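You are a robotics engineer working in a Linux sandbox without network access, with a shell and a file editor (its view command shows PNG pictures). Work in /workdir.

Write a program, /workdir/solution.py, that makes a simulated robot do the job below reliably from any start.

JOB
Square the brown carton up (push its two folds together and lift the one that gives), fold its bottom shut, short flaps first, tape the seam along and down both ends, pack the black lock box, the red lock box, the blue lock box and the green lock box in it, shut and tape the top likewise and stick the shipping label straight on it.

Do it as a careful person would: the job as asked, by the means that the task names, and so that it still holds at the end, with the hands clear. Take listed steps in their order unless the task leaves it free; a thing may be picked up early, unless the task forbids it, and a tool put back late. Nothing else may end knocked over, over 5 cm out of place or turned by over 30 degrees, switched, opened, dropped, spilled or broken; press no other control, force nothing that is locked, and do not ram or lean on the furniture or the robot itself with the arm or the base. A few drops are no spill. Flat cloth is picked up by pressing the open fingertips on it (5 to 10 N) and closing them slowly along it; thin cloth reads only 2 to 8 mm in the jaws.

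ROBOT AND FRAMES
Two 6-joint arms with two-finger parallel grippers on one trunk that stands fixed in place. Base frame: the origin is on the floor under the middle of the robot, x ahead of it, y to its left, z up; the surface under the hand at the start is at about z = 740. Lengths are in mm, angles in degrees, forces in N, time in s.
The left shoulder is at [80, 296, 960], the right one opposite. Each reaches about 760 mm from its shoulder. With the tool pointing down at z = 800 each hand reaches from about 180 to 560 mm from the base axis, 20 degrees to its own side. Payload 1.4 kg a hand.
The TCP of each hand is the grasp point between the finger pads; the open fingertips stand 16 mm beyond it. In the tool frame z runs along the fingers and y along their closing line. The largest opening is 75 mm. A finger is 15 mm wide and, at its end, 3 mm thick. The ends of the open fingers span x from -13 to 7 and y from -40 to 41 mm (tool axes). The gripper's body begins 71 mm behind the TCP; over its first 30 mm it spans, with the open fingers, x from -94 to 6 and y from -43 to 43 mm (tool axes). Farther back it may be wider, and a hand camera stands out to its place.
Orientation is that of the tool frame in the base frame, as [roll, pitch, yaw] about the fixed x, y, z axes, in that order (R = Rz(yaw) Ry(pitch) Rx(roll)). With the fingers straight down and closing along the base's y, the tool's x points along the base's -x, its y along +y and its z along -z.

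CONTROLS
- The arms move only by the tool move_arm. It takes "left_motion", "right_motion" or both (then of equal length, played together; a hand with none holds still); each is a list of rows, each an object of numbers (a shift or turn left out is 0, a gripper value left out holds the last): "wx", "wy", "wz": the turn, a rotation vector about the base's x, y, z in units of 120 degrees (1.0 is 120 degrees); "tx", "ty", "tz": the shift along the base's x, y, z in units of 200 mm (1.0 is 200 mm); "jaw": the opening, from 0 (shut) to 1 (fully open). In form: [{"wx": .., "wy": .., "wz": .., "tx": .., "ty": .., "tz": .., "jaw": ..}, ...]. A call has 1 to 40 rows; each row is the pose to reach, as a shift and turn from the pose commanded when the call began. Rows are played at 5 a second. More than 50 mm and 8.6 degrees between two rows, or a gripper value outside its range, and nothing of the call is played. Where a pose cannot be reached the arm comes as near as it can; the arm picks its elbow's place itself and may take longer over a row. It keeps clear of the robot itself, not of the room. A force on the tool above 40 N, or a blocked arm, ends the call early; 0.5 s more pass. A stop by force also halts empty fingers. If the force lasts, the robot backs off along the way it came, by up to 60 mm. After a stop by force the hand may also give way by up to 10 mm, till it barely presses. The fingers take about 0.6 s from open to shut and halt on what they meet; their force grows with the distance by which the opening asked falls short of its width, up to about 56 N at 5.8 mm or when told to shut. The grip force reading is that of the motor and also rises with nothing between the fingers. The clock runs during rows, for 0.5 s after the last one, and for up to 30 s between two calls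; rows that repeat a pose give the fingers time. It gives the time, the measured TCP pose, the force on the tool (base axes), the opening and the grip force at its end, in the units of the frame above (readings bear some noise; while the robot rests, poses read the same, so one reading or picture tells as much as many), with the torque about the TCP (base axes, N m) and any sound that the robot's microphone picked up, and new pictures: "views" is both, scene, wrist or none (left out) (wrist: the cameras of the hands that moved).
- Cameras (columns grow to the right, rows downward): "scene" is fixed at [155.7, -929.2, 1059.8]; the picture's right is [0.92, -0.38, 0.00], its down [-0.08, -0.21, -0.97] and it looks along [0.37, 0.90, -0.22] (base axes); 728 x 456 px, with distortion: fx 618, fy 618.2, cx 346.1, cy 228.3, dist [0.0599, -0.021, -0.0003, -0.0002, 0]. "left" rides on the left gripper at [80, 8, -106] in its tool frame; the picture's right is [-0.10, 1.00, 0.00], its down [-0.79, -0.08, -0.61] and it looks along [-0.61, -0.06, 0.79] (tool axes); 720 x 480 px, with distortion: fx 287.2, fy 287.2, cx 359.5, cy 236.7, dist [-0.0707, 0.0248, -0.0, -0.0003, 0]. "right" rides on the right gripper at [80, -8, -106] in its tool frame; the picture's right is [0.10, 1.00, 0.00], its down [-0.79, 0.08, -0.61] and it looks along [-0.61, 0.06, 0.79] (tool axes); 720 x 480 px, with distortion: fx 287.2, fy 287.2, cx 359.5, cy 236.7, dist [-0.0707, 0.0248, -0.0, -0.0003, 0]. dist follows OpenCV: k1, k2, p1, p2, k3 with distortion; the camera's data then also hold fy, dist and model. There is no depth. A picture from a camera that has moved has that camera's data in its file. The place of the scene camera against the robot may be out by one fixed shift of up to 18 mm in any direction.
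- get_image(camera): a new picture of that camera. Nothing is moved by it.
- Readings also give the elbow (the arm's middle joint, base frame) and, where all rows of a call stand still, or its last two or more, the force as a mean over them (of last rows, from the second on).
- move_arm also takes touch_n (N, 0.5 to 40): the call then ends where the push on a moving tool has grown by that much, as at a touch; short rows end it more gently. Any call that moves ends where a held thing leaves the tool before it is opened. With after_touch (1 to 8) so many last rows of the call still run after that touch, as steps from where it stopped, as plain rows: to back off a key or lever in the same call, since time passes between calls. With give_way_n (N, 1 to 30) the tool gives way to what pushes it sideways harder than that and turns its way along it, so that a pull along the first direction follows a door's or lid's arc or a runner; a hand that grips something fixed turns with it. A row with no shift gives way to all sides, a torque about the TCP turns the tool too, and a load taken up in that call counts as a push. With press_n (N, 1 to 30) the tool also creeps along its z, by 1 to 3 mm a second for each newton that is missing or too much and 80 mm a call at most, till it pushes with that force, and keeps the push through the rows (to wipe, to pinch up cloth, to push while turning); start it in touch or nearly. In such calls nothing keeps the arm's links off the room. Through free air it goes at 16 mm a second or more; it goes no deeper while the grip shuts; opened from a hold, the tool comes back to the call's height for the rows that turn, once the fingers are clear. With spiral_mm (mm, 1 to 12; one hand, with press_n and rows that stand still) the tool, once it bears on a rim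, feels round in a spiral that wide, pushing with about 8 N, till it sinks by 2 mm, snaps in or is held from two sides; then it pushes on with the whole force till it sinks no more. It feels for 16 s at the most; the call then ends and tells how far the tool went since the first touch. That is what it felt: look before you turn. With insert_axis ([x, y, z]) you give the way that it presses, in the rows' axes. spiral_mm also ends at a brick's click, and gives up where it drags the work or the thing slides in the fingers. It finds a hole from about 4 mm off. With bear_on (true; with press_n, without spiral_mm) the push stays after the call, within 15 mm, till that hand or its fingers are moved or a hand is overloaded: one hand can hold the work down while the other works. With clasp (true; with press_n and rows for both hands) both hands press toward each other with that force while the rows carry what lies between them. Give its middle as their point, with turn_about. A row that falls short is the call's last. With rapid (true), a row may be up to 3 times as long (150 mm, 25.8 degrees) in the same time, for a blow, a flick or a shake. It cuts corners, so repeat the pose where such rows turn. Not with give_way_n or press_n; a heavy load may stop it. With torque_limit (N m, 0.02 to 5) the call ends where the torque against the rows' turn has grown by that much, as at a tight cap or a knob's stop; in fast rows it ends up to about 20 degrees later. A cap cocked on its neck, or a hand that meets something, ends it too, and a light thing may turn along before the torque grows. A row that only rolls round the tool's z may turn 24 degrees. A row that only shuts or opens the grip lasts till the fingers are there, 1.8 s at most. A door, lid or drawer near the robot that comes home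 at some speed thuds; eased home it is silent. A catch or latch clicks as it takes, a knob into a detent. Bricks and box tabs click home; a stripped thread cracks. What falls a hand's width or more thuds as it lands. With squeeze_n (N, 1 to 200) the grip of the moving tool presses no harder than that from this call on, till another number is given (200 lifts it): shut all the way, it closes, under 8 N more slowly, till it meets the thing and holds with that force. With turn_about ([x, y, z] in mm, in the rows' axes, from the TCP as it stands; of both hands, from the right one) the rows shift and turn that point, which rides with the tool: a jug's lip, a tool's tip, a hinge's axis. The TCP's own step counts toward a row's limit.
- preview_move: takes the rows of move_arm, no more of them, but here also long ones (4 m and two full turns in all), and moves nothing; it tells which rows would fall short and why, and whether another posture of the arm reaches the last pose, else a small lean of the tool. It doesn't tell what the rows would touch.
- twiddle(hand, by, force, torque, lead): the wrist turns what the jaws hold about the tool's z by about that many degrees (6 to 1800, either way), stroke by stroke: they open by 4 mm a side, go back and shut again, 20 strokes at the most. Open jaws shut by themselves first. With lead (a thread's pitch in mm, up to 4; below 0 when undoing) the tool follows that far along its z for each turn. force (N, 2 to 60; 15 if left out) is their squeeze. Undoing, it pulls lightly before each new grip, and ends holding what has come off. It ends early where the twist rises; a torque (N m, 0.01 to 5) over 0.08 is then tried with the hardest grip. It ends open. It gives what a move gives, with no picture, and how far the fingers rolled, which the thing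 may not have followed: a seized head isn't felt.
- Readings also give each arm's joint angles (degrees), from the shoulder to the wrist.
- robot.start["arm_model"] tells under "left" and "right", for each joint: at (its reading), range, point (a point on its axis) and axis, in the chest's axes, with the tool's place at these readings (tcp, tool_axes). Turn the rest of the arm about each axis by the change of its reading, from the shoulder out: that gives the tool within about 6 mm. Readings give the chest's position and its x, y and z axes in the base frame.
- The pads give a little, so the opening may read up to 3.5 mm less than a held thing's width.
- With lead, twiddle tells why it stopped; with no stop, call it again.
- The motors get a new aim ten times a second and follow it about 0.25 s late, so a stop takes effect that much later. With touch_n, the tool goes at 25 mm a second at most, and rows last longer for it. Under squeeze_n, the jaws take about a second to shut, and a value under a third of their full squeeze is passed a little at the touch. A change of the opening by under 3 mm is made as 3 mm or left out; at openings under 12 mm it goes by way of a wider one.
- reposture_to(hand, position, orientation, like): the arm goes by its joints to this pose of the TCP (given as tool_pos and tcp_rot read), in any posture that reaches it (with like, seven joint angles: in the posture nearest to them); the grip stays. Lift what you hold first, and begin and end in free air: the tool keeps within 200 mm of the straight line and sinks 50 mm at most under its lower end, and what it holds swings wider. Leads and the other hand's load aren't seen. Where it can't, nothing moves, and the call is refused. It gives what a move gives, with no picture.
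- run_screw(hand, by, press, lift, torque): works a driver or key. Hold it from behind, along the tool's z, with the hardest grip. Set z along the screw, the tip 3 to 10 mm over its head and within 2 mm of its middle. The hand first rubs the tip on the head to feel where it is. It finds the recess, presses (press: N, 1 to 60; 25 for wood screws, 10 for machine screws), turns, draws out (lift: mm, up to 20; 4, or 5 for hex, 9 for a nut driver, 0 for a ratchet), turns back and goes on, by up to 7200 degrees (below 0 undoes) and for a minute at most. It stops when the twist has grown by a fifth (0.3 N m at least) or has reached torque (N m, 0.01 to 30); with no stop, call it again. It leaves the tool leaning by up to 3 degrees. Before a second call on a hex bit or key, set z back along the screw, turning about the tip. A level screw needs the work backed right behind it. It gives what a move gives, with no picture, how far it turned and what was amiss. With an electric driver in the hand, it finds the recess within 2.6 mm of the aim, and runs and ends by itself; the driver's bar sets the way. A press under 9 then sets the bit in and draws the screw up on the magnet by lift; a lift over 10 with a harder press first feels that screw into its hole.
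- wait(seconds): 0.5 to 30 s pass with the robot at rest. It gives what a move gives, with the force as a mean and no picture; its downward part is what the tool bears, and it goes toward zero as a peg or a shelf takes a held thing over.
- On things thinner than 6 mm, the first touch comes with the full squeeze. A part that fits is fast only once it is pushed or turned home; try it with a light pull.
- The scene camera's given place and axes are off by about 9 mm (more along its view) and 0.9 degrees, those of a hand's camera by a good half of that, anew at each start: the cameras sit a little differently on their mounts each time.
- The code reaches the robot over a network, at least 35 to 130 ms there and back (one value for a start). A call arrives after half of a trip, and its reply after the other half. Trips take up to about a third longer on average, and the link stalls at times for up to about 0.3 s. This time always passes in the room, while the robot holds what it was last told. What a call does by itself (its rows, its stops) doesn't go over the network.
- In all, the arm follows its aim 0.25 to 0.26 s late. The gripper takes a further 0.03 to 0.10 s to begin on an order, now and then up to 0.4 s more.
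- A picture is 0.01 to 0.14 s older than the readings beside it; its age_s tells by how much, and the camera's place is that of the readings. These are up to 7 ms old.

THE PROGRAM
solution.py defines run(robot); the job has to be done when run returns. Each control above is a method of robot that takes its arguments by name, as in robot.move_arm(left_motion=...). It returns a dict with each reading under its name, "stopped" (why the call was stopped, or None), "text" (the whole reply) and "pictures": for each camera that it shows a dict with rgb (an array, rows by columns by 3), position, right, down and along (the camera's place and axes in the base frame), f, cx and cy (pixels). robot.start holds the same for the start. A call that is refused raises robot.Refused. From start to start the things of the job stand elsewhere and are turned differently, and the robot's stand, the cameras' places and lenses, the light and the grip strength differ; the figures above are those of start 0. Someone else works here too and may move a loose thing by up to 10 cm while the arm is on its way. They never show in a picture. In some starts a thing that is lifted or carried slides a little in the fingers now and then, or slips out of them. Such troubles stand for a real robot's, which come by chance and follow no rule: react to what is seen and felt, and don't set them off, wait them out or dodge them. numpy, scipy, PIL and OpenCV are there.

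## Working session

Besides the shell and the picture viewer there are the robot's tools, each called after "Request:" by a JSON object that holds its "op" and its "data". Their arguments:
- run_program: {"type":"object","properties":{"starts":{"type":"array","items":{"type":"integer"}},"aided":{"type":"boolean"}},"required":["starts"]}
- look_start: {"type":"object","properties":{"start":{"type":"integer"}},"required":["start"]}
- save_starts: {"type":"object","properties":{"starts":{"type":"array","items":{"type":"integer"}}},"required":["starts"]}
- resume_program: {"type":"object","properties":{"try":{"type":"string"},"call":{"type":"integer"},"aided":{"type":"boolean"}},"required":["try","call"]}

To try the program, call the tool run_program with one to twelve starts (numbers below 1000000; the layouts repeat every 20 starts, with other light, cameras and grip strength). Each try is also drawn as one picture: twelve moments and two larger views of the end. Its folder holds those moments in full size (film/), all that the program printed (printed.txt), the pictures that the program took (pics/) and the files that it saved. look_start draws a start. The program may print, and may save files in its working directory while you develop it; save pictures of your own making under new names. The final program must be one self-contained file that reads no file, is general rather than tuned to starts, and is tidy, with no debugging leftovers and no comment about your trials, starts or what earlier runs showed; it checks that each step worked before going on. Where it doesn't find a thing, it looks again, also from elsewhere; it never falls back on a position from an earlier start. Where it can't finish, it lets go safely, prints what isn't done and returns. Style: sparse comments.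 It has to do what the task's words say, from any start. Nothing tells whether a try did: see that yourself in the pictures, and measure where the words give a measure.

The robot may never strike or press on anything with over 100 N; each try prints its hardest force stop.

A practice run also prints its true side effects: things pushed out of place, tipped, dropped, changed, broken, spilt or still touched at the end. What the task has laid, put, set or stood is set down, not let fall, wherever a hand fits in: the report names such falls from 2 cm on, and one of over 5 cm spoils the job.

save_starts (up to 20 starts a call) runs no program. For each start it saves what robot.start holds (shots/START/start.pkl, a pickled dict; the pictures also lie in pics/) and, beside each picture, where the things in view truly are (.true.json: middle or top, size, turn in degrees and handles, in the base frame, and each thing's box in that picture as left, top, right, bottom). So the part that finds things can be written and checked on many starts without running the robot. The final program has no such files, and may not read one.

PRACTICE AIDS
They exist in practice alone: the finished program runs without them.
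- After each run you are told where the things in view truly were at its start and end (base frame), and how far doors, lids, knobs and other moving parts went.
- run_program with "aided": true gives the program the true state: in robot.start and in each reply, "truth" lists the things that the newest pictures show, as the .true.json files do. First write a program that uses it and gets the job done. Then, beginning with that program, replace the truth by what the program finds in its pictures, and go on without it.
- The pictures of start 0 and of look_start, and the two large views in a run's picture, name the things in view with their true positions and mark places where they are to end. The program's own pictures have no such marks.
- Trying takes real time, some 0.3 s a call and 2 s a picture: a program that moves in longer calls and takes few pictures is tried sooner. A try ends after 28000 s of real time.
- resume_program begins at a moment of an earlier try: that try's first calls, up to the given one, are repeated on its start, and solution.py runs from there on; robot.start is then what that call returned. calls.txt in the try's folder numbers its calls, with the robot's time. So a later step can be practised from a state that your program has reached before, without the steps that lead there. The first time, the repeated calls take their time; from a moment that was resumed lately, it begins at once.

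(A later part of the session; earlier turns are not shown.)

```bash
cd /workdir/dev; cat core.py vision.py sight.py
```

```text
from contextlib import contextmanager, suppress
from functools import cached_property

import numpy as np
import cv2
from scipy.optimize import least_squares
from scipy.spatial.transform import Rotation

HANDS = ('left', 'right')
X, Y, Z = np.eye(3)
norm = np.linalg.norm


def unit(v):
    return np.asarray(v, float) / norm(v, axis=-1, keepdims=True)


def turn(axis, deg=None):
    v = np.asarray(axis, float) if deg is None else unit(axis) * np.asarray(deg, float)[..., None]
    return Rotation.from_rotvec(v.reshape(-1, 3), degrees=True).as_matrix().reshape(v.shape + (3,))


def rotvec(R):
    return Rotation.from_matrix(R.reshape(-1, 3, 3)).as_rotvec(degrees=True).reshape(R.shape[:-1])


def pose(p=(0, 0, 0), R=np.eye(3)):
    p = np.asarray(p, float)
    T = np.zeros(np.broadcast_shapes(p.shape[:-1], R.shape[:-2]) + (4, 4))
    T[..., :3, :3], T[..., :3, 3], T[..., 3, 3] = R, p, 1
    return T


def inv(T):
    R = T[..., :3, :3].swapaxes(-1, -2)
    return pose(-(R @ T[..., :3, 3:])[..., 0], R)


def apply(T, pts):
    pts = np.asarray(pts, float)
    if T.ndim == 2:
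        return pts @ T[:3, :3].T + T[:3, 3]
    return (T[..., :3, :3] @ pts[..., None])[..., 0] + T[..., :3, 3]


def shifted(T, d):
    return pose(T[..., :3, 3] + d, T[..., :3, :3])


def blend(A, B, a):
    a = np.asarray(a, float)[..., None]
    return pose(A[:3, 3] * (1 - a) + B[:3, 3] * a, turn(a * rotvec(B[:3, :3] @ A[:3, :3].T)) @ A[:3, :3])


def apart(A, B):
    cos = ((A[..., :3, :3] * B[..., :3, :3]).sum((-1, -2)) - 1) / 2
    return norm(A[..., :3, 3] - B[..., :3, 3], axis=-1), np.degrees(np.arccos(np.clip(cos, -1, 1)))


def near(A, B, mm, degrees):
    return np.less(apart(A, B), (mm, degrees)).all()


def axes(z, x=None, y=None):
    z = unit(z)
    if x is not None:
        y = np.cross(z, x)
    x = unit(np.cross(y, z))
    return np.c_[x, np.cross(z, x), z]


def heading(deg):
    return np.array([np.cos(np.radians(deg)), np.sin(np.radians(deg)), 0.])


def bearing(v):
    return np.degrees(np.arctan2(v[1], v[0]))


def wrap(deg, period=360.):
    return (deg + period / 2) % period - period / 2


def combinations(*values):
    return [a.ravel() for a in np.meshgrid(*values, indexing='ij')]


DOWN = axes(-Z, x=-X)
LOW = np.array([-148., -88, 2, -88, 2, -118])
HIGH = np.array([173., 118, 175, 88, 178, 118])
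SIDE = {'left': 1., 'right': -1.}
WRIST_TO_TCP = np.array([44., 0., 166.3])


def hinge(p, k, deg):
    T = np.zeros(np.shape(deg) + (4, 4))
    i, j = (k + 1) % 3, (k + 2) % 3
    T[..., i, i] = T[..., j, j] = np.cos(np.radians(deg))
    T[..., j, i] = np.sin(np.radians(deg))
    T[..., i, j] = -T[..., j, i]
    T[..., k, k], T[..., :3, 3], T[..., 3, 3] = 1, p, 1
    return T


FLANGE = pose(R=turn(Y, 90)) @ pose(WRIST_TO_TCP)


def chain(hand, q):
    """The frames of an arm's six links and of its tool."""
    s, q = SIDE[hand], np.moveaxis(q, -1, 0)
    out = [hinge([60, 300 * s, 960], 2, -s * q[0])]
    for joint in (([20, 0, 0], 1, q[1]), ([0, 0, 264], 1, q[2] - 90), ([245, 0, 60], 1, q[3]),
                  ([74, 0, 0], 2, s * (q[4] - 90)), ([0, 0, 0], 0, -s * q[5])):
        out.append(out[-1] @ hinge(*joint))
    return out + [out[-1] @ FLANGE]


def fk(hand, q):
    return chain(hand, q)[-1]


def ik(hand, T):
    """Joint angles for a tool pose, and by how much (mm) the arm could still stretch."""
    s = SIDE[hand]
    x, y, z = np.moveaxis(apply(T, -WRIST_TO_TCP) - [60, 300 * s, 960], -1, 0)
    yaw = np.arctan2(y, x)
    L = hinge(0, 2, -np.degrees(yaw)) @ T
    side = np.arcsin(np.clip(L[..., 1, 2], -1, 1))
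    pitch = np.arctan2(-L[..., 2, 2], L[..., 0, 2])
    roll = np.arctan2(L[..., 1, 0], L[..., 1, 1])
    r, z = np.hypot(x, y) - 20 - 74 * np.cos(pitch), z + 74 * np.sin(pitch)
    d, fore = np.hypot(r, z), np.hypot(245, 60)
    spare = 264 + fore - d
    d = np.clip(d, 20, 264 + fore)
    q1 = np.arctan2(r, z) - np.arccos(np.clip((264 ** 2 + d * d - fore ** 2) / (528 * d), -1, 1))
    q2 = np.arccos(np.clip((d * d - 264 ** 2 - fore ** 2) / (528 * fore), -1, 1)) + np.arctan2(60, 245)
    q = np.degrees(np.stack([-s * yaw, q1, q2, wrap(pitch - q1 - q2 + np.pi / 2, 2 * np.pi), np.pi / 2 + s * side, -s * roll], -1))
    return q, spare


LINK_MASSES = ((1, [0, 0, 132], 1.47), (2, [122, 0, 50], .98), (3, [50, 0, 20], .47), (4, [20, 0, 0], .4),
               (5, [90, 0, 0], .5), (6, [80, 0, -106], .08))


def joint_axes(hand, frames):
    s = SIDE[hand]
    local = (-s * Z, Y, Y, Y, s * Z, -s * X)
    return np.stack([T[..., :3, :3] @ a for T, a in zip(frames, local)], -2), np.stack([T[..., :3, 3] for T in frames[:6]], -2)


def weight_torques(hand, q, load=None):
    frames = chain(hand, q)
    A, O = joint_axes(hand, frames)
    tau = 0
    for link, centre, mass in LINK_MASSES + ((load,) if load else ()):
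        r = apply(frames[link], centre)[..., None, :] - O
        tau = tau + 9.81e-3 * mass * (A[..., 1] * r[..., 0] - A[..., 0] * r[..., 1]) * (np.arange(6) <= link)
    return tau


class ArmModel:
    """Maps motor readings to true poses: joint offsets (6), camera mount (6), joint give per N m (6), base (6)."""
    MEAN = np.array([0.] * 12 + [0, .05, .05, .5, .9, 1.] + [0, -.9, 0, 0, 0, 0])
    SPREAD = np.array([3, 2, 2, 4, 3, 6] + [.5] * 3 + [3.5] * 3 + [1e-3, .04, .08, .3, .4, .3] + [.5, .5, 1e-3] + [30.] * 3)

    def __init__(self, hand):
        self.hand = hand
        self.par = self.MEAN.copy()
        self.load = None

    def base(self):
        foot = pose([60, 300 * SIDE[self.hand], 960])
        return foot @ pose(self.par[21:], turn(self.par[18:21])) @ inv(foot)

    def error(self, q):
        return self.par[:6] + self.par[12:18] * weight_torques(self.hand, q, self.load)

    def placed(self, q):
        return self.base() @ fk(self.hand, q + self.error(q))

    def true(self, read):
        return self.placed(ik(self.hand, read)[0])

    def joints(self, true):
        q = ik(self.hand, inv(self.base()) @ true)[0]
        return q - self.error(q - self.par[:6])

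    def room(self, true):
        """Degrees left to the nearest joint limit; negative where the pose is out of reach."""
        q, spare = ik(self.hand, inv(self.base()) @ true)
        q = q - self.par[:6]
        return np.min([(q - LOW).min(-1), (HIGH - q).min(-1), np.where(spare < 0, spare - 8, 99), q[..., 2] - 22], 0)

    def camera(self, read, told):
        mount = inv(read) @ told
        return self.true(read) @ mount @ pose(self.par[9:12], turn(self.par[6:9]))


TABLE, FLOOR = 740., 7.


def finger_hulls(width):
    out = []
    for s in (1, -1):
        y = s * width / 2
        out.append(np.array([[x, y + s * t, z] for x, t, z in (
            (5, 0, 17), (-8, 0, 17), (5, 3, 17), (-8, 3, 17), (8, 0, -66), (8, 29, -66), (-60, 0, -60), (-60, 29, -60))]))
    return out


class View:
    """One picture with its camera's pose in the base frame."""

    def __init__(self, pic, hand=None, read=None, width=75.):
        U, _, Vt = np.linalg.svd(np.c_[pic['right'], pic['down'], pic['along']])
        self.told = pose(pic['position'], U @ Vt)
        self.T = self.told
        self.rgb = np.ascontiguousarray(pic['rgb'][..., :3])
        self.f = np.array([pic['f'], pic.get('fy', pic['f'])])
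        self.c = np.array([pic['cx'], pic['cy']])
        self.dist = np.array(pic.get('dist', [0] * 5), float)
        self.hand, self.read = hand, read
        self.free = np.full(self.rgb.shape[:2], 255, np.uint8)
        if hand:
            self.hide(read, finger_hulls(width), 7)
            self.free[355:] = 0

    @cached_property
    def tone(self):
        """Log red and log blue against green, with the grey gripper as the neutral, and log brightness."""
        c = np.log(cv2.GaussianBlur(self.rgb[:360].astype(np.float32), (0, 0), .7) + 4)
        cast = np.log(self.rgb[400:440, 250:470].mean((0, 1), dtype=np.float32) + 4)
        c -= cast - cast[1]
        return (1000 * np.dstack([c[..., 0] - c[..., 1], c[..., 2] - c[..., 1], c.mean(2)])).astype(np.int16)

    def tones(self, P):
        tone, seen = self.sample(P, self.tone)
        return tone * np.float32(.001), seen

    def sight(self, P):
        """From the camera to these points, and a pixel's size there."""
        d = P - self.T[:3, 3]
        return d, norm(d, axis=-1) / self.f[0]

    def hide_balls(self, P, r):
        for u, size in zip(self.project(P), r / self.sight(P)[1]):
            cv2.circle(self.free, tuple(u.astype(int).tolist()), int(1.2 * size + 2), 0, -1)

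    def hide(self, T, hulls, margin=0):
        for pts in hulls:
            P = apply(T, pts)
            a = np.linspace(0, 1, 9)[:, None, None, None]
            u = self.project((P[:, None] * a + P[None] * (1 - a)).reshape(-1, 3))
            u = u[u[:, 0] > -5e3]
            if len(u) > 2:
                hull = cv2.convexHull(u.astype(np.int32))
                cv2.fillConvexPoly(self.free, hull, 0)
                if margin:
                    cv2.polylines(self.free, [hull], True, 0, 2 * margin)

    def project(self, P):
        Q = (np.asarray(P, float) - self.T[:3, 3]) @ self.T[:3, :3]
        x = Q[..., :2] / np.maximum(Q[..., 2:], 1)
        r2 = (x * x).sum(-1, keepdims=True)
        k = self.dist
        u = x * (1 + r2 * (k[0] + r2 * k[1])) * self.f + self.c
        u[(r2[..., 0] > (5 if self.hand else 1.3)) | (Q[..., 2] < 10)] = -1e4
        return u

    def rays(self, u):
        K = np.array([[self.f[0], 0, self.c[0]], [0, self.f[1], self.c[1]], [0, 0, 1]])
        x = cv2.undistortPointsIter(np.asarray(u, float).reshape(-1, 1, 2), K, self.dist, None, None, (3, 30, 1e-6))[:, 0]
        return np.c_[x, np.ones(len(x))] @ self.T[:3, :3].T

    def on_level(self, u, z):
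        d = self.rays(u)
        return self.T[:3, 3] + d * (z - self.T[2, 3]) / np.minimum(d[:, 2:], -1e-3)

    def sample(self, P, image=None):
        u = self.project(P).astype(np.float32)
        shape = u.shape[:-1]
        u = u.reshape(-1, shape[-1], 2)
        val = cv2.remap(self.rgb if image is None else image, u, None, cv2.INTER_LINEAR)
        return val.reshape(shape + val.shape[2:]), cv2.remap(self.free, u, None, cv2.INTER_NEAREST).reshape(shape) > 0


def level_grid(z, step, lo=(50, -700), hi=(950, 560)):
    x, y = np.meshgrid(np.arange(lo[0], hi[0], step), np.arange(hi[1], lo[1], -step))
    return np.dstack([x, y, np.full(x.shape, z)]).astype(float)


def features(view, grid, sift):
    grey, seen = view.sample(grid, cv2.cvtColor(view.rgb, cv2.COLOR_RGB2GRAY))
    grey = (255 * (grey / 255.) ** .7).astype(np.uint8)
    keys, desc = sift.detectAndCompute(grey, cv2.erode(seen.astype(np.uint8), np.ones((11, 11))))
    if len(keys) < 10:
        return None
    pt = np.array([k.pt for k in keys]) - .25
    P = grid[0, 0] + pt[:, :1] * (grid[0, 1] - grid[0, 0]) + pt[:, 1:] * (grid[1, 0] - grid[0, 0])
    Q = apply(inv(view.T), P)
    return P, Q[:, :2] / Q[:, 2:], desc


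def feature_tracks(views):
    grid, sift, matcher = level_grid(765, 1.2), cv2.SIFT_create(1200, contrastThreshold=.015), cv2.BFMatcher()
    found = [features(v, grid, sift) for v in views]
    group = {}
    for i, a in enumerate(found):
        for j, b in enumerate(found[:i]):
            if a is None or b is None:
                continue
            pairs = np.array([(m.queryIdx, m.trainIdx) for m, n in matcher.knnMatch(a[2], b[2], 2)
                              if m.distance < .72 * n.distance], int).reshape(-1, 2)
            pairs = pairs[np.linalg.norm(a[0][pairs[:, 0]] - b[0][pairs[:, 1]], axis=1) < 160]
            if len(pairs) < 12:
                continue
            good = cv2.findEssentialMat(a[1][pairs[:, 0]], b[1][pairs[:, 1]], np.eye(3), cv2.RANSAC, .999, .003)[1]
            if good is None or good.sum() < 10:
                continue
            for m, n in pairs[good.ravel() > 0]:
                both = group.get((i, m), {(i, m)}) | group.get((j, n), {(j, n)})
                if len({k for k, _ in both}) == len(both):
                    group.update({k: both for k in both})
    tracks = [sorted(t) for k, t in group.items() if k == min(t) and len(t) >= 3]
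    cam = np.array([i for t in tracks for i, _ in t], int)
    point = np.array([n for n, t in enumerate(tracks) for _ in t], int)
    seen = np.array([found[i][1][k] for t in tracks for i, k in t])
    return cam, point, seen, np.array([np.mean([found[i][0][k] for i, k in t], 0) for t in tracks])


def known_levels(P, usable):
    """Heights of the points that lie on the box tops or the label, NaN for the others."""
    levels = np.array([TABLE + 36, TABLE + 75.3])
    slopes = np.radians(np.arange(-2.4, 2.5, .2))
    best = (-1, None)
    for a in slopes:
        for b in slopes:
            z = P[:, 2] - a * (P[:, 0] - 450) - b * (P[:, 1] - 100)
            off = np.abs(z[None, :, None] - np.arange(-20, 20, .7)[:, None, None] - levels)
            score = (np.exp(-off.min(2) ** 2 / 3) * usable).sum(1)
            if score.max() > best[0]:
                best = (score.max(), off[score.argmax()])
    return np.where(usable & (best[1].min(1) < 2.5), levels[best[1].argmin(1)], np.nan)


def calibrate(views, arms):
    """Bundle adjustment of the hand pictures, with the cameras tied to the arm models."""
    cam, point, seen, P = feature_tracks(views)
    if len(P) < 60:
        return None
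    n, m, k = len(views), len(P), len(ArmModel.MEAN)
    slack = np.zeros((n, 6))
    spread = np.r_[ArmModel.SPREAD, ArmModel.SPREAD, np.tile([.12] * 3 + [.6] * 3, n)]
    level = np.full(m, np.nan)
    M, G, drift = np.c_[np.zeros((6 * n, 2 * k)), np.eye(6 * n)], np.zeros((n, 3, 2 * k + 6 * n)), np.zeros((n, 3))
    share = np.array([[v.hand == h for v in views] for h in HANDS], float)
    share /= share.sum(1, keepdims=True)
    for it in range(40):
        for i, v in enumerate(views):
            arm = arms[v.hand]
            T, tip = arm.camera(v.read, v.told), arm.true(v.read)[:3, 3]
            drift[i] = tip - v.read[:3, 3]
            for j in range(k if it % 10 == 0 else 0):
                arm.par[j] += .01
                B, column = arm.camera(v.read, v.told), HANDS.index(v.hand) * k + j
                G[i, :, column] = 100 * (arm.true(v.read)[:3, 3] - tip)
                arm.par[j] -= .01
                M[6 * i:6 * i + 6, column] = 100 * np.r_[rotvec(B[:3, :3] @ T[:3, :3].T), B[:3, 3] - T[:3, 3]]
            v.T = pose(T[:3, 3] + slack[i, 3:], turn(slack[i, :3]) @ T[:3, :3])
        T = np.array([v.T for v in views])[cam]
        D = P[point] - T[:, :3, 3]
        Q = np.einsum('nij,ni->nj', T[:, :3, :3], D)
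        Q[:, 2] = np.maximum(Q[:, 2], 30)
        r = 287 * (Q[:, :2] / Q[:, 2:] - seen)
        w = 6 / (1 + (r * r).sum(1) / max(.5, 25 * .8 ** it) ** 2)
        Jq = np.zeros((len(r), 2, 3))
        Jq[:, 0, 0] = Jq[:, 1, 1] = 287 / Q[:, 2]
        Jq[:, :, 2] = -287 * Q[:, :2] / Q[:, 2:] ** 2
        Jp = Jq @ T[:, :3, :3].transpose(0, 2, 1)
        Jc = np.concatenate([np.radians(np.cross(Jp, D[:, None])), -Jp], 2)
        Wc, Wp = (w[:, None, None] * J.transpose(0, 2, 1) for J in (Jc, Jp))
        U, V, W = np.zeros((n, 6, n, 6)), np.tile(np.eye(3) * 1e-4, (m, 1, 1)), np.zeros((n, 6, m, 3))
        gc, gp = np.zeros((n, 6)), np.zeros((m, 3))
        np.add.at(U, (cam, slice(None), cam), Wc @ Jc)
        np.add.at(V, point, Wp @ Jp)
        W[cam, :, point] = Wc @ Jp
        np.add.at(gc, cam, (Wc @ r[..., None])[..., 0])
        np.add.at(gp, point, (Wp @ r[..., None])[..., 0])
        sound = np.bincount(point, np.linalg.norm(r, axis=1) < 1.2, m) >= 3
        if it == 26:
            level = known_levels(P, sound)
        dz = np.nan_to_num(P[:, 2] - level)
        wz = np.isfinite(level) / (1 + dz ** 2 / max(1, 15 * .6 ** (it - 26)) ** 2)
        V[:, 2, 2] += wz
        gp[:, 2] += wz * dz
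        V, W = np.linalg.inv(V), W.reshape(6 * n, m, 3)
        WV = np.einsum('apj,pjk->apk', W, V).reshape(6 * n, -1)
        W = W.reshape(6 * n, -1)
        H = M.T @ (U.reshape(6 * n, -1) - WV @ W.T) @ M + np.diag(spread ** -2)
        mean = np.einsum('hn,nij->hij', share, G).reshape(6, -1) / 5
        H += mean.T @ mean
        off = np.concatenate([arms[h].par - ArmModel.MEAN for h in HANDS] + [slack.ravel()])
        step = -np.linalg.solve(H, M.T @ (gc.ravel() - WV @ gp.ravel()) + off / spread ** 2 + mean.T @ (share @ drift).ravel() / 5)
        P = P - np.einsum('pjk,pk->pj', V, gp + (W.T @ M @ step).reshape(m, 3))
        for i, h in enumerate(HANDS):
            arms[h].par += step[i * k:i * k + k]
        slack += step[2 * k:].reshape(n, 6)
    good = np.linalg.norm(r, axis=1) < 1.2
    return {'points': P[sound], 'levelled': np.isfinite(level).sum(), 'per view': np.bincount(cam, good, n), 'fit': good.mean(),
            'doubt': np.sqrt(np.diag(np.linalg.inv(H)))[:2 * k].reshape(2, k), 'slack': slack}


class Plan(View):
    """What most pictures show on one level, as seen from straight above."""

    def __init__(self, views, z, step=2.):
        self.grid, self.step = level_grid(z, step, (-80, -800), (900, 520)), step
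        weights = np.zeros((5,) + self.grid.shape[:2], np.float32)
        tones = np.zeros(weights.shape + (3,), np.int16)
        for view in views:
            tone, seen = view.sample(self.grid, view.tone)
            steep = seen / ((self.grid - view.T[:3, 3]) ** 2).sum(-1) * (view.T[2, 3] - z)
            i, j = np.nonzero(steep > weights.min(0))
            slot = weights[:, i, j].argmin(0)
            weights[slot, i, j], tones[slot, i, j] = steep[i, j], tone[i, j]
        tones = np.where(weights[..., None] > 0, tones, np.take_along_axis(tones, weights.argmax(0)[None, ..., None], 0))
        self.tone, self.free = np.sort(tones, 0)[2], (weights.max(0) > 0).astype(np.uint8)

    def project(self, P):
        return (P[..., :2] - self.grid[0, 0, :2]) / [self.step, -self.step]

    def sight(self, P):
        return 0 * P - 1e4 * Z, np.full(P.shape[:-1], self.step)


def ramp(x, zero, one):
    return np.clip((x - zero) / (one - zero), 0, 1)


def like_card(t):
    return ramp(t[..., 0] - t[..., 1], .18, .36) * ramp(np.abs(t[..., 0] + .62 * t[..., 1]), .2, .1)


def like_paper(t):
    return ramp(np.hypot(t[..., 0], t[..., 1] + .05), .3, .12)


def like_tape(t):
    return ramp(t[..., 0] - t[..., 1], 0, .3)


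def like_blue(t):
    return ramp(t[..., 1] - t[..., 0], .12, .32) * ramp(t[..., 1], -.02, .06)


def like_table(t):
    return ramp(t[..., 0], -.04, -.09) * ramp(t[..., 0], -.4, -.3) * ramp(t[..., 1], .06, 0)


def contrast(inner, outer):
    return np.sqrt(((inner - outer) ** 2) @ np.array([3, 3, 1], np.float32))


class Shape:
    """A thing as convex faces that follow from some values (first x, y, yaw), each face with the colour to be expected on it."""

    def __init__(self, faces, likes, step, doubt=(30, 30, 20)):
        self.faces = faces if callable(faces) else lambda p: apply(place(p), np.array(faces))
        self.likes, self.step, self.doubt = likes, step, np.array(doubt, float)

    def likeness(self, face, inner, outer):
        like = lambda t: np.choose(np.minimum(face, len(self.likes) - 1), [f(t) for f in self.likes])
        return like(inner) * (inner[..., 2] > outer[..., 2] if self.likes[0] is like_paper else 1 - .7 * like(outer))

    def rims(self, view, faces, spacing):
        """Points on the outlines in view: each one's face, its weights of the corners, and the way out across the line of sight."""
        count, corners = faces.shape[:2]
        edges = np.roll(faces, -1, 1) - faces
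        parts = np.maximum(norm(edges, axis=-1) / spacing + .5, 1).astype(int).ravel()
        first = np.repeat(np.arange(len(parts)), parts)
        share = np.concatenate([(np.arange(n) + .5) / n for n in parts])[:, None]
        face, eye = first // corners, np.eye(count * corners)
        W = eye[first] * (1 - share) + eye[face * corners + (first + 1) % corners] * share
        P = W @ faces.reshape(-1, 3)
        ray = unit(view.sight(P)[0])
        out = unit(np.cross(edges.reshape(-1, 3)[first], ray) + 1e-9)
        lean = (out * (P - faces.mean(1)[face])).sum(1)
        out *= np.sign(lean)[:, None]
        P = P + 3 * out
        normals = unit(np.cross(edges[:, 0], edges[:, corners // 4]))
        back = (P @ normals.T - (faces[:, 0] * normals).sum(1)) / (ray @ normals.T + 1e-9)
        Q = P[:, None] - back[..., None] * ray[:, None]
        within = ((Q[:, :, None] - faces) * np.cross(normals[:, None], edges)).sum(-1).min(-1) > 0
        kind = np.minimum(np.arange(count), len(self.likes) - 1)
        keep = ~(within & (back > np.where(kind[face, None] == kind, -20, 8))).any(1) & (np.abs(lean) > 2)
        return face[keep], W[keep], out[keep]

    def search(self, views, guess, span, turns, count=1):
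        """The best places and yaws on a grid round a guess."""
        shifts = np.transpose(combinations(*[np.arange(-(s // self.step), s // self.step + 1) * self.step for s in np.broadcast_to(span, 2)], [0.]))
        scores = np.zeros((len(turns), len(shifts)))
        for row, angle in zip(scores, turns):
            faces = self.faces(guess + angle * (np.arange(len(guess)) == 2))
            for view in views:
                face, W, out = self.rims(view, faces, 4 * self.step)
                P = W @ faces.reshape(-1, 3)
                for k in range(0, len(shifts) if len(P) else 0, 4000):
                    (inner, a), (outer, b) = [view.tones(P + s * self.step * out + shifts[k:k + 4000, None]) for s in (-.8, .8)]
                    row[k:k + 4000] += (self.likeness(face, inner, outer) * np.tanh(2 * contrast(inner, outer)) * (a & b)).mean(1)
        found = []
        for n in range(count):
            i, j = np.unravel_index(scores.argmax(), scores.shape)
            found.append(guess + np.r_[shifts[j, :2], turns[i], np.zeros(len(guess) - 3)])
            scores[:, norm(shifts - shifts[j], axis=1) < 35] = -1
        return found

    def fit(self, views, guess):
        """Draws the outlines onto the edges in the pictures. Gives the values, the share of the outline in view that was met, and the length met."""
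        p, spacing = np.array(guess, float), min(self.step, 8)
        across = np.linspace(-1, 1, 33)[:, None]
        for reach in np.geomspace(1.3 * self.step, 2, 5):
            faces, rows = self.faces(p), []
            for view in views:
                face, W, out = self.rims(view, faces, spacing)
                if not len(face):
                    continue
                P = W @ faces.reshape(-1, 3)
                pixel = view.sight(P)[1]
                t, half = (reach + pixel) * across, np.maximum(pixel, reach / 14)
                (deep, _), (inner, a), (outer, b), (beyond, _) = [view.tones(P + (t + s * half)[..., None] * out) for s in (-2.2, -1, 1, 2.2)]
                edge = contrast(inner, outer) * self.likeness(face, deep, beyond)
                peak = np.argmax(np.sqrt(edge) * (1 - .5 * across ** 2), 0), np.arange(len(P))
                crest = np.maximum(edge - .7 * edge[peak], 0) * (np.abs(t - t[peak]) < 2 * half)
                target = (P * out).sum(1) + (crest * t).sum(0) / (crest.sum(0) + 1e-9)
                strength = ramp(edge[peak], .04, .3) * (peak[0] % 32 > 0)
                rows.append([x[(a & b)[10:23].all(0)] for x in (W, out, target, strength, .4 + .6 * pixel)])
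            if sum(len(r[0]) for r in rows) < 6:
                return p, 0., 0.
            W, out, target, strength, noise = map(np.concatenate, zip(*rows))
            miss = lambda p: (W @ self.faces(p).reshape(-1, 3) * out).sum(1) - target
            J = np.array([miss(p + d) - miss(p - d) for d in .5 * np.eye(len(p))]).T
            for width in reach / np.array([1, 2, 3, 5]):
                r = miss(p)
                w = strength / (noise + width / 3) ** 2 / (1 + (r / (noise + width)) ** 2) ** 2 / 2
                p = p - np.linalg.solve(J.T * w @ J + np.diag(self.doubt ** -2), J.T @ (w * r) + (p - guess) / self.doubt ** 2)
        met = ramp(strength, 0, .4) * ramp(np.abs(miss(p)) / noise, 4, 2)
        return p, met.mean(), met.sum() * spacing

    def spot(self, views, guess, least, span=120, turns=np.arange(-48, 49, 6), right=lambda p: True):
        """The values that fit best, near a guess or else within a span of it; None where too little of the outline is met."""
        guess = np.array(guess, float)
        fits = [self.fit(views, guess)]
        if fits[0][1] < (1 + least[0]) / 2 or fits[0][2] < least[1] or not right(fits[0][0]):
            fits += [self.fit(views, p) for p in self.search(views, guess, span, turns, 4)]
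        self.fits = fits = [f for f in fits if right(f[0])]
        fits = [f for f in fits if f[1] > least[0] and f[2] > least[1]]
        return max(fits, key=lambda f: f[1] * f[2])[0] if fits else None

    def stays(self, views, known):
        """Whether pictures from close by agree with the known values."""
        p, share, length = Shape(self.faces, self.likes, self.step, np.r_[4, 4, 2, self.doubt[3:] / 6]).fit(views, known)
        self.fits = [(p, share, length)]
        print('   stays', (p - known)[:3], round(share, 2), round(length))
        return share > .6 and length > 250 and norm((p - known)[:3] * [1, 1, 2]) < 9

    def carried(self, view, F, doubt, slips):
        """The true pose of a thing in the hand that should be at F and may have slipped by one of the given amounts."""
        local = self.faces(np.zeros(3)) - TABLE * Z
        moved = lambda p: F @ pose(p[:3], turn(p[3:]))
        free = Shape(lambda p: apply(moved(p), local), self.likes, self.step, doubt)
        p, share, length = max((free.fit([view], np.array(slip, float)) for slip in slips), key=lambda f: f[1] * f[2])
        return moved(p), share, length


def place(p, z=TABLE):
    return pose([p[0], p[1], z], turn(Z, p[2]))


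def placing(T):
    return np.array([T[0, 3], T[1, 3], bearing(T[:3, 0])])


def rectangle(x0, x1, y0, y1, z=0.):
    return np.array([[x0, y0, z], [x1, y0, z], [x1, y1, z], [x0, y1, z]], float)


def ring(corners, parts=4):
    return np.linspace(corners, np.roll(corners, -1, 0), parts, endpoint=False, axis=1).reshape(-1, 3)


def circle(x, y, z, radius):
    return np.array([[x, y, z] + radius * heading(a) for a in np.arange(16) * 22.5])


BOX_TOP = Shape([rectangle(-43, 43, -23.3, 23.3, 36)], [like_paper], 5)
PACKED_TOP = Shape([rectangle(-43, 43, -23.3, 23.3, 36 + FLOOR)], [like_paper], 5)
LABEL_TOP = Shape([rectangle(-38, 38, -57, 57, 75)], [like_paper], 6)
STUCK_LABEL = Shape([rectangle(-38, 38, -57, 57, 95)], [like_paper], 6)
HELD_LABEL = Shape([[[-38, *a], [38, *a], [38, *b], [-38, *b]] for a, b in (((-15, 0), (18, -1)), ((18, -1), (50, -6)), ((50, -6), (97, -17)))], [like_paper], 6)
FLAT_CARTON = Shape([rectangle(-119, 119, -40, 109, 9), rectangle(-122, 122, -261, -40, 11)], [like_card], 12)
GUN = Shape([circle(35, 7, 54, 55.3), circle(35, 7, 54, 37.2), ring(rectangle(-154, -24, -29, -10, 46))] +
            [ring(rectangle(-154, -24, 15, 46, y)[:, [0, 2, 1]]) for y in (-29, -10)], [like_tape, like_blue, like_blue], 8)
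LEAFLET = Shape([[[-210, -98, 2], [210, -98, 2], [210, 52, 262], [-210, 52, 262]]], [like_paper], 18)
BOX_TONES = {'black': (0, 0), 'red': (.75, -.05), 'blue': (-.33, .45), 'green': (-.45, -.27)}


def box_colour(views, B):
    border = apply(B, ring(rectangle(-45.5, 45.5, -26, 26, 36), 10))[None]
    tones = np.concatenate([t[m] for t, m in (v.tones(border) for v in views)] + [np.zeros((1, 3))])
    return min(BOX_TONES, key=lambda c: np.median(norm(tones[:, :2] - BOX_TONES[c], axis=1)))


def table_outline(plan):
    mask = cv2.morphologyEx(((like_table(plan.tone / 1000) > .5) & (plan.free > 0)).astype(np.uint8), cv2.MORPH_OPEN, np.ones((9, 9)))
    count, parts, stats, _ = cv2.connectedComponentsWithStats(mask)
    large = np.isin(parts, 1 + np.flatnonzero(stats[1:, cv2.CC_STAT_AREA] > 4000))
    return cv2.convexHull(plan.grid[large][:, :2].astype(np.float32))
```

```bash
cd /workdir/dev; cat space.py motion.py
```

```text
def finger_balls(width):
    rows = ((14, 2, 4.5, -4), (7, 2.5, 4, -11), (0, 3, 3.5, -17), (-10, 4.5, 2, -26), (-21, 6, .5, -35), (-39, 10, -3, -58), (-56, 12, -5, -88))
    return np.array([[x, s * (width / 2 + r), z, r] for z, r, a, b in rows for x in np.linspace(a, b, int((a - b) / (r + 9)) + 2) for s in (1, -1)])


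def hand_balls(hand, width):
    """Spheres (x, y, z, radius) that cover the gripper and its camera, in the tool frame."""
    rail = [[x, y, -76, 11] for x in np.linspace(-84, -4, 5) for y in (-33, -11, 11, 33)]
    motor = [[-44, 0, z, 30] for z in (-112, -138, -166)] + [[-84, 0, -96, 14]]
    camera = [[x, 4 * SIDE[hand], -118, 7] for x in range(-5, 66, 10)] + [[88, 8 * SIDE[hand], -116, 21]]
    return np.r_[finger_balls(width), rail, motor, camera]


LINK_BALLS = ((1, [[0, 0, z, 42] for z in (70, 135, 200, 264)]), (2, [[x, 0, 63, 41] for x in (50, 100, 150, 200, 240)]),
              (3, [[0, 0, 0, 42], [30, 0, 35, 39], [58, 0, 63, 39], [74, 0, 35, 30], [74, 0, 75, 30]]))


def balls(hand, T, on_tool):
    frames = chain(hand, ik(hand, T)[0])[:6] + [T]
    parts = [(frames[link][..., None, :, :], np.array(b, float)) for link, b in LINK_BALLS + ((6, on_tool),)]
    return np.concatenate([apply(F, b[:, :3]) for F, b in parts], -2), np.concatenate([b[:, 3] for F, b in parts])


def guarded(P, r):
    """The robot's own guard takes the links to be thicker than they are."""
    return P, r + 18 * (np.arange(len(r)) < 14)


def block(T, lo, hi):
    lo, hi = np.array(lo, float), np.array(hi, float)
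    return T @ pose((lo + hi) / 2), (hi - lo) / 2


def block_gap(P, r, frame, half):
    d = np.abs(apply(inv(frame), P)) - half
    return (norm(np.maximum(d, 0), axis=-1) + np.minimum(d.max(-1), 0) - r).min(-1)


def ball_gap(P, r, Q, s):
    d = (P * P).sum(-1)[..., None] + (Q * Q).sum(-1)[..., None, :] - 2 * P @ Q.swapaxes(-1, -2)
    return (np.sqrt(np.maximum(d, 0)) - r[:, None] - s).min((-1, -2))


FURNITURE = {'table': block(pose(), [-500, -1500, 0], [1500, 1500, TABLE]),
             'platform': block(pose(), [-200, -420, 0], [163, 420, 912]),
             'trunk': block(pose(), [-200, -200, 900], [30, 200, 1500]),
             'left foot': block(pose([60, 300, 900]), [-55, -55, 0], [55, 55, 100]),
             'right foot': block(pose([60, -300, 900]), [-55, -55, 0], [55, 55, 100])}


STIFFNESS = np.array([80., 80, 80, 10, 10, 10])
STICTION = np.array([.25, .7, .6, .65, .6, .45])
TIP = np.array([-1.5, 0, 16.5])
NOTHING = np.zeros((0, 4))


class Failed(Exception):
    pass


class Stopped(Failed):
    pass


def facing(yaw=0, tilt=0, side=0, roll=0):
    """Tool axes: fingers down, tilted forward, swung to the left, rolled, and all that turned about the vertical."""
    return turn(Z, yaw) @ turn(X, side) @ turn(-Y, tilt) @ DOWN @ turn(Z, roll)


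def tip_at(p, R, point=TIP):
    return pose(p, R) @ pose(-np.asarray(point, float))


class Arm(ArmModel):
    """An arm's wanted joints, with the leads that make up for joint friction and for the force to be exerted."""

    def __init__(self, hand, read):
        super().__init__(hand)
        self.read = self.aim = read
        self.q = ik(hand, read)[0]
        self.lead, self.push, self.point = np.zeros(6), np.zeros(3), TIP
        self.width, self.held = 75., NOTHING

    @property
    def now(self):
        q = ik(self.hand, self.read)[0]
        return self.placed(q - self.par[12:18] * (self.lever(q) @ self.push))

    @property
    def goal(self):
        return self.placed(self.q)

    @property
    def tip(self):
        return apply(self.now, self.point)

    def balls(self, T, width=None):
        return balls(self.hand, T, np.r_[hand_balls(self.hand, self.width if width is None else width), self.held])

    def hold(self, grip, balls, middle=(0, 0, 0), mass=0):
        """Takes on a thing, given by its spheres and its weight in its own frame, in which the tool is at grip."""
        self.load = (6, apply(inv(grip), middle), mass)
        self.held = np.c_[apply(inv(grip), balls[:, :3]), balls[:, 3]]

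    @contextmanager
    def supposing(self, **values):
        before = {name: getattr(self, name) for name in values}
        self.__dict__.update(values)
        try:
            yield
        finally:
            self.__dict__.update(before)

    def drop(self):
        self.held, self.load, self.point = NOTHING, None, TIP

    def lever(self, q):
        frames = chain(self.hand, q)
        A, O = joint_axes(self.hand, frames)
        return np.cross(A, apply(frames[6], self.point)[..., None, :] - O) / 1000

    def borne(self, q):
        return weight_torques(self.hand, q) - weight_torques(self.hand, q, self.load) if self.load else 0

    def step(self, q, push):
        self.lead = np.clip(self.lead + 2 * (q - self.q), -.8 * STICTION, .8 * STICTION)
        self.q, self.push = q, push
        return fk(self.hand, np.clip(q + self.lead + self.ahead(q), LOW, HIGH))

    def ahead(self, q):
        torque = self.lever(q) @ self.push
        return np.degrees((torque + self.borne(q)) / STIFFNESS) + self.par[12:18] * torque

    def exerted(self):
        """The force on the surroundings, from how far the joints trail their aim."""
        q = ik(self.hand, self.read)[0]
        torque = STIFFNESS * np.radians(ik(self.hand, self.aim)[0] - q - self.lead) - self.borne(q)
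        w = 1 / (STIFFNESS * np.radians(STICTION))
        return np.linalg.lstsq(self.lever(q) * w[:, None], torque * w, rcond=None)[0]

    def rest(self):
        self.aim, self.q = self.read, ik(self.hand, self.read)[0]
        self.lead, self.push = np.zeros(6), np.zeros(3)

    def within_reach(self, T):
        room = self.room(T)
        if room.min() < 0:
            raise Failed(f'the {self.hand} hand cannot reach {T[room.argmin(), :3, 3].round()}')
        return self.joints(T)


class Body:
    """Both arms, moved in the true base frame."""

    def __init__(self, robot):
        self.robot, self.reply = robot, robot.start
        self.arms = {h: Arm(h, self.reading(h)) for h in HANDS}
        self.left, self.right = self.arms['left'], self.arms['right']
        self.blocks, self.carrying = dict(FURNITURE), None

    def reading(self, h):
        return pose(self.reply[h + '_tool_pos'], Rotation.from_euler('xyz', self.reply[h + '_tcp_rot'], degrees=True).as_matrix())

    def take(self, reply):
        self.reply = reply
        for h, arm in self.arms.items():
            arm.read, arm.width = self.reading(h), reply[h + '_gripper_width']

    def view(self, h):
        arm = self.arms[h]
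        view = View(self.reply['pictures'][h], h, arm.read, arm.width)
        view.T = arm.camera(view.read, view.told)
        return view

    def other(self, h):
        return self.right if h == 'left' else self.left

    def arm_gap(self, left, right, widths=(None, None)):
        """Room between the arms, both as they truly stand and as the robot's own guard reckons."""
        true, aimed = [], []
        for arm, T, width in zip((self.left, self.right), (left, right), widths):
            q = arm.joints(T)
            true += arm.balls(T, width)
            with arm.supposing(held=NOTHING):
                aimed += guarded(*arm.balls(fk(arm.hand, q + arm.ahead(q)), width))
        return np.minimum(ball_gap(*true), ball_gap(*aimed) - 10)

    def clearance(self, h, T, skip=(), width=None, alone=False):
        P, r = self.arms[h].balls(T, width)
        gaps = [block_gap(P[..., 4:, :], r[4:], *b) for name, b in self.blocks.items() if not name.startswith(skip)]
        gaps.append(ball_gap(P[..., :4, :], r[:4], P[..., 9:, :], r[9:]) + 10)
        if not alone:
            gaps.append(ball_gap(*guarded(P, r), *guarded(*self.other(h).balls(self.other(h).goal))) - 15)
        return np.min(gaps, 0)

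    def play(self, paths, jaw=None, push=None, hold=0, views=None, **options):
        n = max(len(p) for p in paths.values())
        options = {'squeeze_n': 200, **options} if jaw else options
        aims = {}
        for h, path in paths.items():
            arm = self.arms[h]
            before, after = arm.push, np.asarray((push or {}).get(h, arm.push), float)
            aims[h] = [arm.step(path[min(i, len(path) - 1)], before + (after - before) * min(1, (i + 1) / n)) for i in range(n + hold)]
        rows, last = [], {h: self.arms[h].aim for h in paths}
        for i in range(n + hold):
            parts = int(max(max(np.array(apart(last[h], aims[h][i])) / [49, 8.4]) for h in paths)) + 1
            rows += [{h: blend(last[h], aims[h][i], (k + 1) / parts) for h in paths} for k in range(parts)]
            last = rows[-1]
        for k in range(0, len(rows), 40):
            args = dict(options, views=views) if views and k + 40 >= len(rows) else dict(options)
            for h in paths:
                arm, args[h + '_motion'] = self.arms[h], []
                A = arm.aim
                for row in rows[k:k + 40]:
                    arm.aim = T = row[h]
                    v = np.r_[rotvec(T[:3, :3] @ A[:3, :3].T) / 120, (T[:3, 3] - A[:3, 3]) / 200]
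                    args[h + '_motion'].append(dict(zip(('wx', 'wy', 'wz', 'tx', 'ty', 'tz'), map(float, v))))
                    if h in (jaw or {}):
                        args[h + '_motion'][-1]['jaw'] = float(np.clip(jaw[h] / 75, 0, 1))
            self.take(self.robot.move_arm(**args))
            if self.reply['stopped'] or any('out of reach' in key for key in self.reply):
                for h in paths:
                    self.arms[h].rest()
                raise Stopped(self.reply['stopped'] or 'an arm fell short of its aim')

    def go(self, left=None, right=None, speed=150., spin=38., rows=1, **options):
        """Straight moves through the given poses; two hands keep step with each other."""
        given = {h: np.reshape(g, (-1, 4, 4)) for h, g in zip(HANDS, (left, right)) if g is not None}
        goals = {h: np.concatenate([[self.arms[h].goal], g]) for h, g in zip(given, np.broadcast_arrays(*given.values()))}
        steps = [apart(g[:-1], g[1:]) for g in goals.values()]
        times = np.r_[0, np.cumsum(np.max([np.maximum(d / speed, a / spin) for d, a in steps], 0) + 1e-4)]
        at = np.interp(np.linspace(0, times[-1], max(int(5 * times[-1]) + 1, rows) + 1)[1:], times, np.arange(len(times)))
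        index = np.minimum(at.astype(int), len(times) - 2)
        return self.play({h: self.arms[h].within_reach(np.array([blend(g[i], g[i + 1], a - i) for i, a in zip(index, at)]))
                          for h, g in goals.items()}, **options)

    def stay(self, *hands, **options):
        return self.play({h: [self.arms[h].q] for h in hands}, **options)

    def release(self, h, width):
        """Lets the surface take the weight over, then opens."""
        self.arms[h].drop()
        self.carrying = None
        self.stay(h, hold=1)
        self.stay(h, jaw={h: width}, hold=2)

    def above(self, h, height):
        """The hand's pose raised, and leant as far as its reach demands."""
        arm = self.arms[h]
        out = np.cross(unit((arm.goal[:3, 3] - [60, 300 * SIDE[h], 0]) * [1, 1, 0]), Z)
        T = pose(arm.goal[:3, 3] + height * Z, turn(out, np.arange(0, 31, 3)) @ arm.goal[:3, :3])
        return T[np.argmax(np.minimum(arm.room(T), 3))]

    def between(self, h, a, b, speed=230., spin=40.):
        T = fk(h, np.linspace(a, b, 11))
        d, turned = apart(T[:-1], T[1:])
        return np.linspace(a, b, int(50 * max(d.max() / speed, turned.max() / spin)) + 2)[1:]

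    def route(self, h, goal, skip=(), width=None):
        for margin in (25, 18, 12, 5, 0):
            path = self.search(h, goal, skip, width, margin)
            if path is not None:
                return path
        raise Failed(f'no free way for the {h} hand to {goal[:3, 3].round()}')

    def search(self, h, goal, skip, width, margin):
        """The shortest free way in joint space over at most two out of many random stops."""
        arm, rng = self.arms[h], np.random.default_rng(margin)
        ends = np.array([arm.goal, goal])
        a, b = arm.q, arm.within_reach(ends[1:])[0]
        tight = self.clearance(h, ends, skip, width) - 3

        def clear(q):
            T = arm.placed(q)
            need = (tight + margin / 80 * norm(T[:, None, :3, 3] - ends[:, :3, 3], axis=-1)).min(1)
            return self.clearance(h, T, skip, width) - np.minimum(need, margin)

        if clear(self.between(h, a, b, 80, 20)).min() >= 0:
            return self.between(h, a, b)

        def passable(A, B):
            A, B = np.broadcast_arrays(A, B)
            ok = np.ones(len(A), bool)
            for t in (8, 1, 15, 4, 12, 2, 6, 10, 14, 3, 5, 7, 9, 11, 13):
                if ok.any():
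                    ok[ok] = clear(A[ok] + (B - A)[ok] * t / 16) >= 0
            return ok

        T = blend(*ends, np.clip(rng.uniform(-.6, 1.6, 240), 0, 1))
        shift = rng.uniform(0, 160, (240, 1)) * Z - rng.uniform(0, 70, (240, 1)) * T[:, :3, 2] + rng.normal(0, 35, (240, 3))
        T = pose(T[:, :3, 3] + shift, turn(rng.normal(0, 8, (240, 3))) @ T[:, :3, :3])
        loose = a + (b - a) * rng.random((120, 1)) + rng.normal(0, 1, (120, 6)) * rng.uniform(5, 35, (120, 1))
        stops = np.r_[arm.joints(T[arm.room(T) > 0]), loose[((loose > LOW + 5) & (loose < HIGH - 8)).all(1) & (loose[:, 2] > 25)]]
        stops = stops[clear(stops) > 0]
        A, B = np.r_[[a], stops[passable(a, stops)]], np.r_[[b], stops[passable(b, stops)]]
        far = lambda d: norm(d * [2, 2, 1.5, 1, 1, .7], axis=-1)
        order = np.argsort((far(A - a)[:, None] + far(A[:, None] - B) + far(B - b)).ravel())
        for part in (order[:80], order[80:1600:12], rng.permutation(order)[:200]):
            i, j = np.divmod(part, len(B))
            ok = passable(A[i], B[j])
            for p, q in zip(A[i[ok]], B[j[ok]]):
                legs = [leg for leg in ((a, p), (p, q), (q, b)) if far(leg[0] - leg[1]) > 0]
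                if all(clear(self.between(h, *leg, 80, 20)).min() >= -2 for leg in legs):
                    return np.concatenate([self.between(h, *leg) for leg in legs])
        return None

    def travel(self, left=None, right=None, skip=(), **options):
        """Free moves round all known things; both hands at once where their ways stay apart."""
        goals = {h: g for h, g in zip(HANDS, (left, right)) if g is not None}
        widths = {h: max(self.arms[h].width, options.get('jaw', {}).get(h, 0)) for h in goals}
        if len(goals) == 1:
            return self.play({h: self.route(h, g, skip, widths[h]) for h, g in goals.items()}, **options)
        first = max(HANDS, key=lambda h: self.clearance(h, goals[h], skip))
        second, arm = self.other(first).hand, self.arms[first]
        paths = {first: self.route(first, goals[first], skip, widths[first])}
        with arm.supposing(q=paths[first][-1]):
            paths[second] = self.route(second, goals[second], skip, widths[second])
        for delay in range(0, len(paths[first]) + 4, 4):
            both = {first: paths[first], second: np.r_[np.tile(self.arms[second].q, (delay, 1)), paths[second]]}
            rows = np.arange(max(map(len, both.values())))
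            gap = self.arm_gap(*[self.arms[h].placed(both[h][np.minimum(rows, len(both[h]) - 1)]) for h in HANDS])
            if gap.min() >= min(25, gap[0], gap[-1]) - 2:
                break
        return self.play(both, **options)

    def park(self, *hands, **options):
        goals = {h: pose([240, 330 * SIDE[h], 990], facing(0, 15)) for h in hands}
        if options or any(apart(self.arms[h].goal, T)[0] > 5 for h, T in goals.items()):
            self.travel(**goals, **options)

    def ranked(self, h, T, skip=(), width=None, bonus=0., alone=True, most=15, count=200):
        """The tool paths T[i] that are within reach and free, best first, with their scores."""
        room = np.minimum(self.arms[h].room(T).min(1), 15)
        steady = np.abs(np.diff(ik(h, T)[0], axis=1)).max((1, 2), initial=0) < 45
        order = np.argsort(-room - bonus)
        order = order[((room > 2) & steady)[order]]
        found = []
        for k in range(0, min(len(order), 1600), 40):
            i = order[k:k + 40]
            gap = self.clearance(h, T[i], skip, width, alone).min(1)
            found += [(min(r, g / most * 15) + b, j) for j, r, g, b in zip(i, room[i], gap, (bonus + 0 * room)[i]) if g > 0]
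            if len(found) >= count:
                break
        return sorted(found, reverse=True)

    def pair(self, paths, ranks, widths=(0, 0)):
        """Of two hands' ranked paths, the best two that keep apart."""
        pairs = sorted(((a + b, i, j) for a, i in ranks['left'] for b, j in ranks['right']), reverse=True)
        pairs = np.array(pairs[:60] + pairs[60::max(len(pairs) // 240, 1)]).reshape(-1, 3)
        best = (-999, None, None)
        for k in range(0, len(pairs), 20):
            score, i, j = pairs[k:k + 20].T
            i, j = i.astype(int), j.astype(int)
            gap = self.arm_gap(paths['left'][i], paths['right'][j], widths).min(1)
            score = np.where(gap > 4, score + np.minimum(gap, 20), -999)
            best = max(best, (score.max(), i[score.argmax()], j[score.argmax()]), key=lambda b: b[0])
        return best
```

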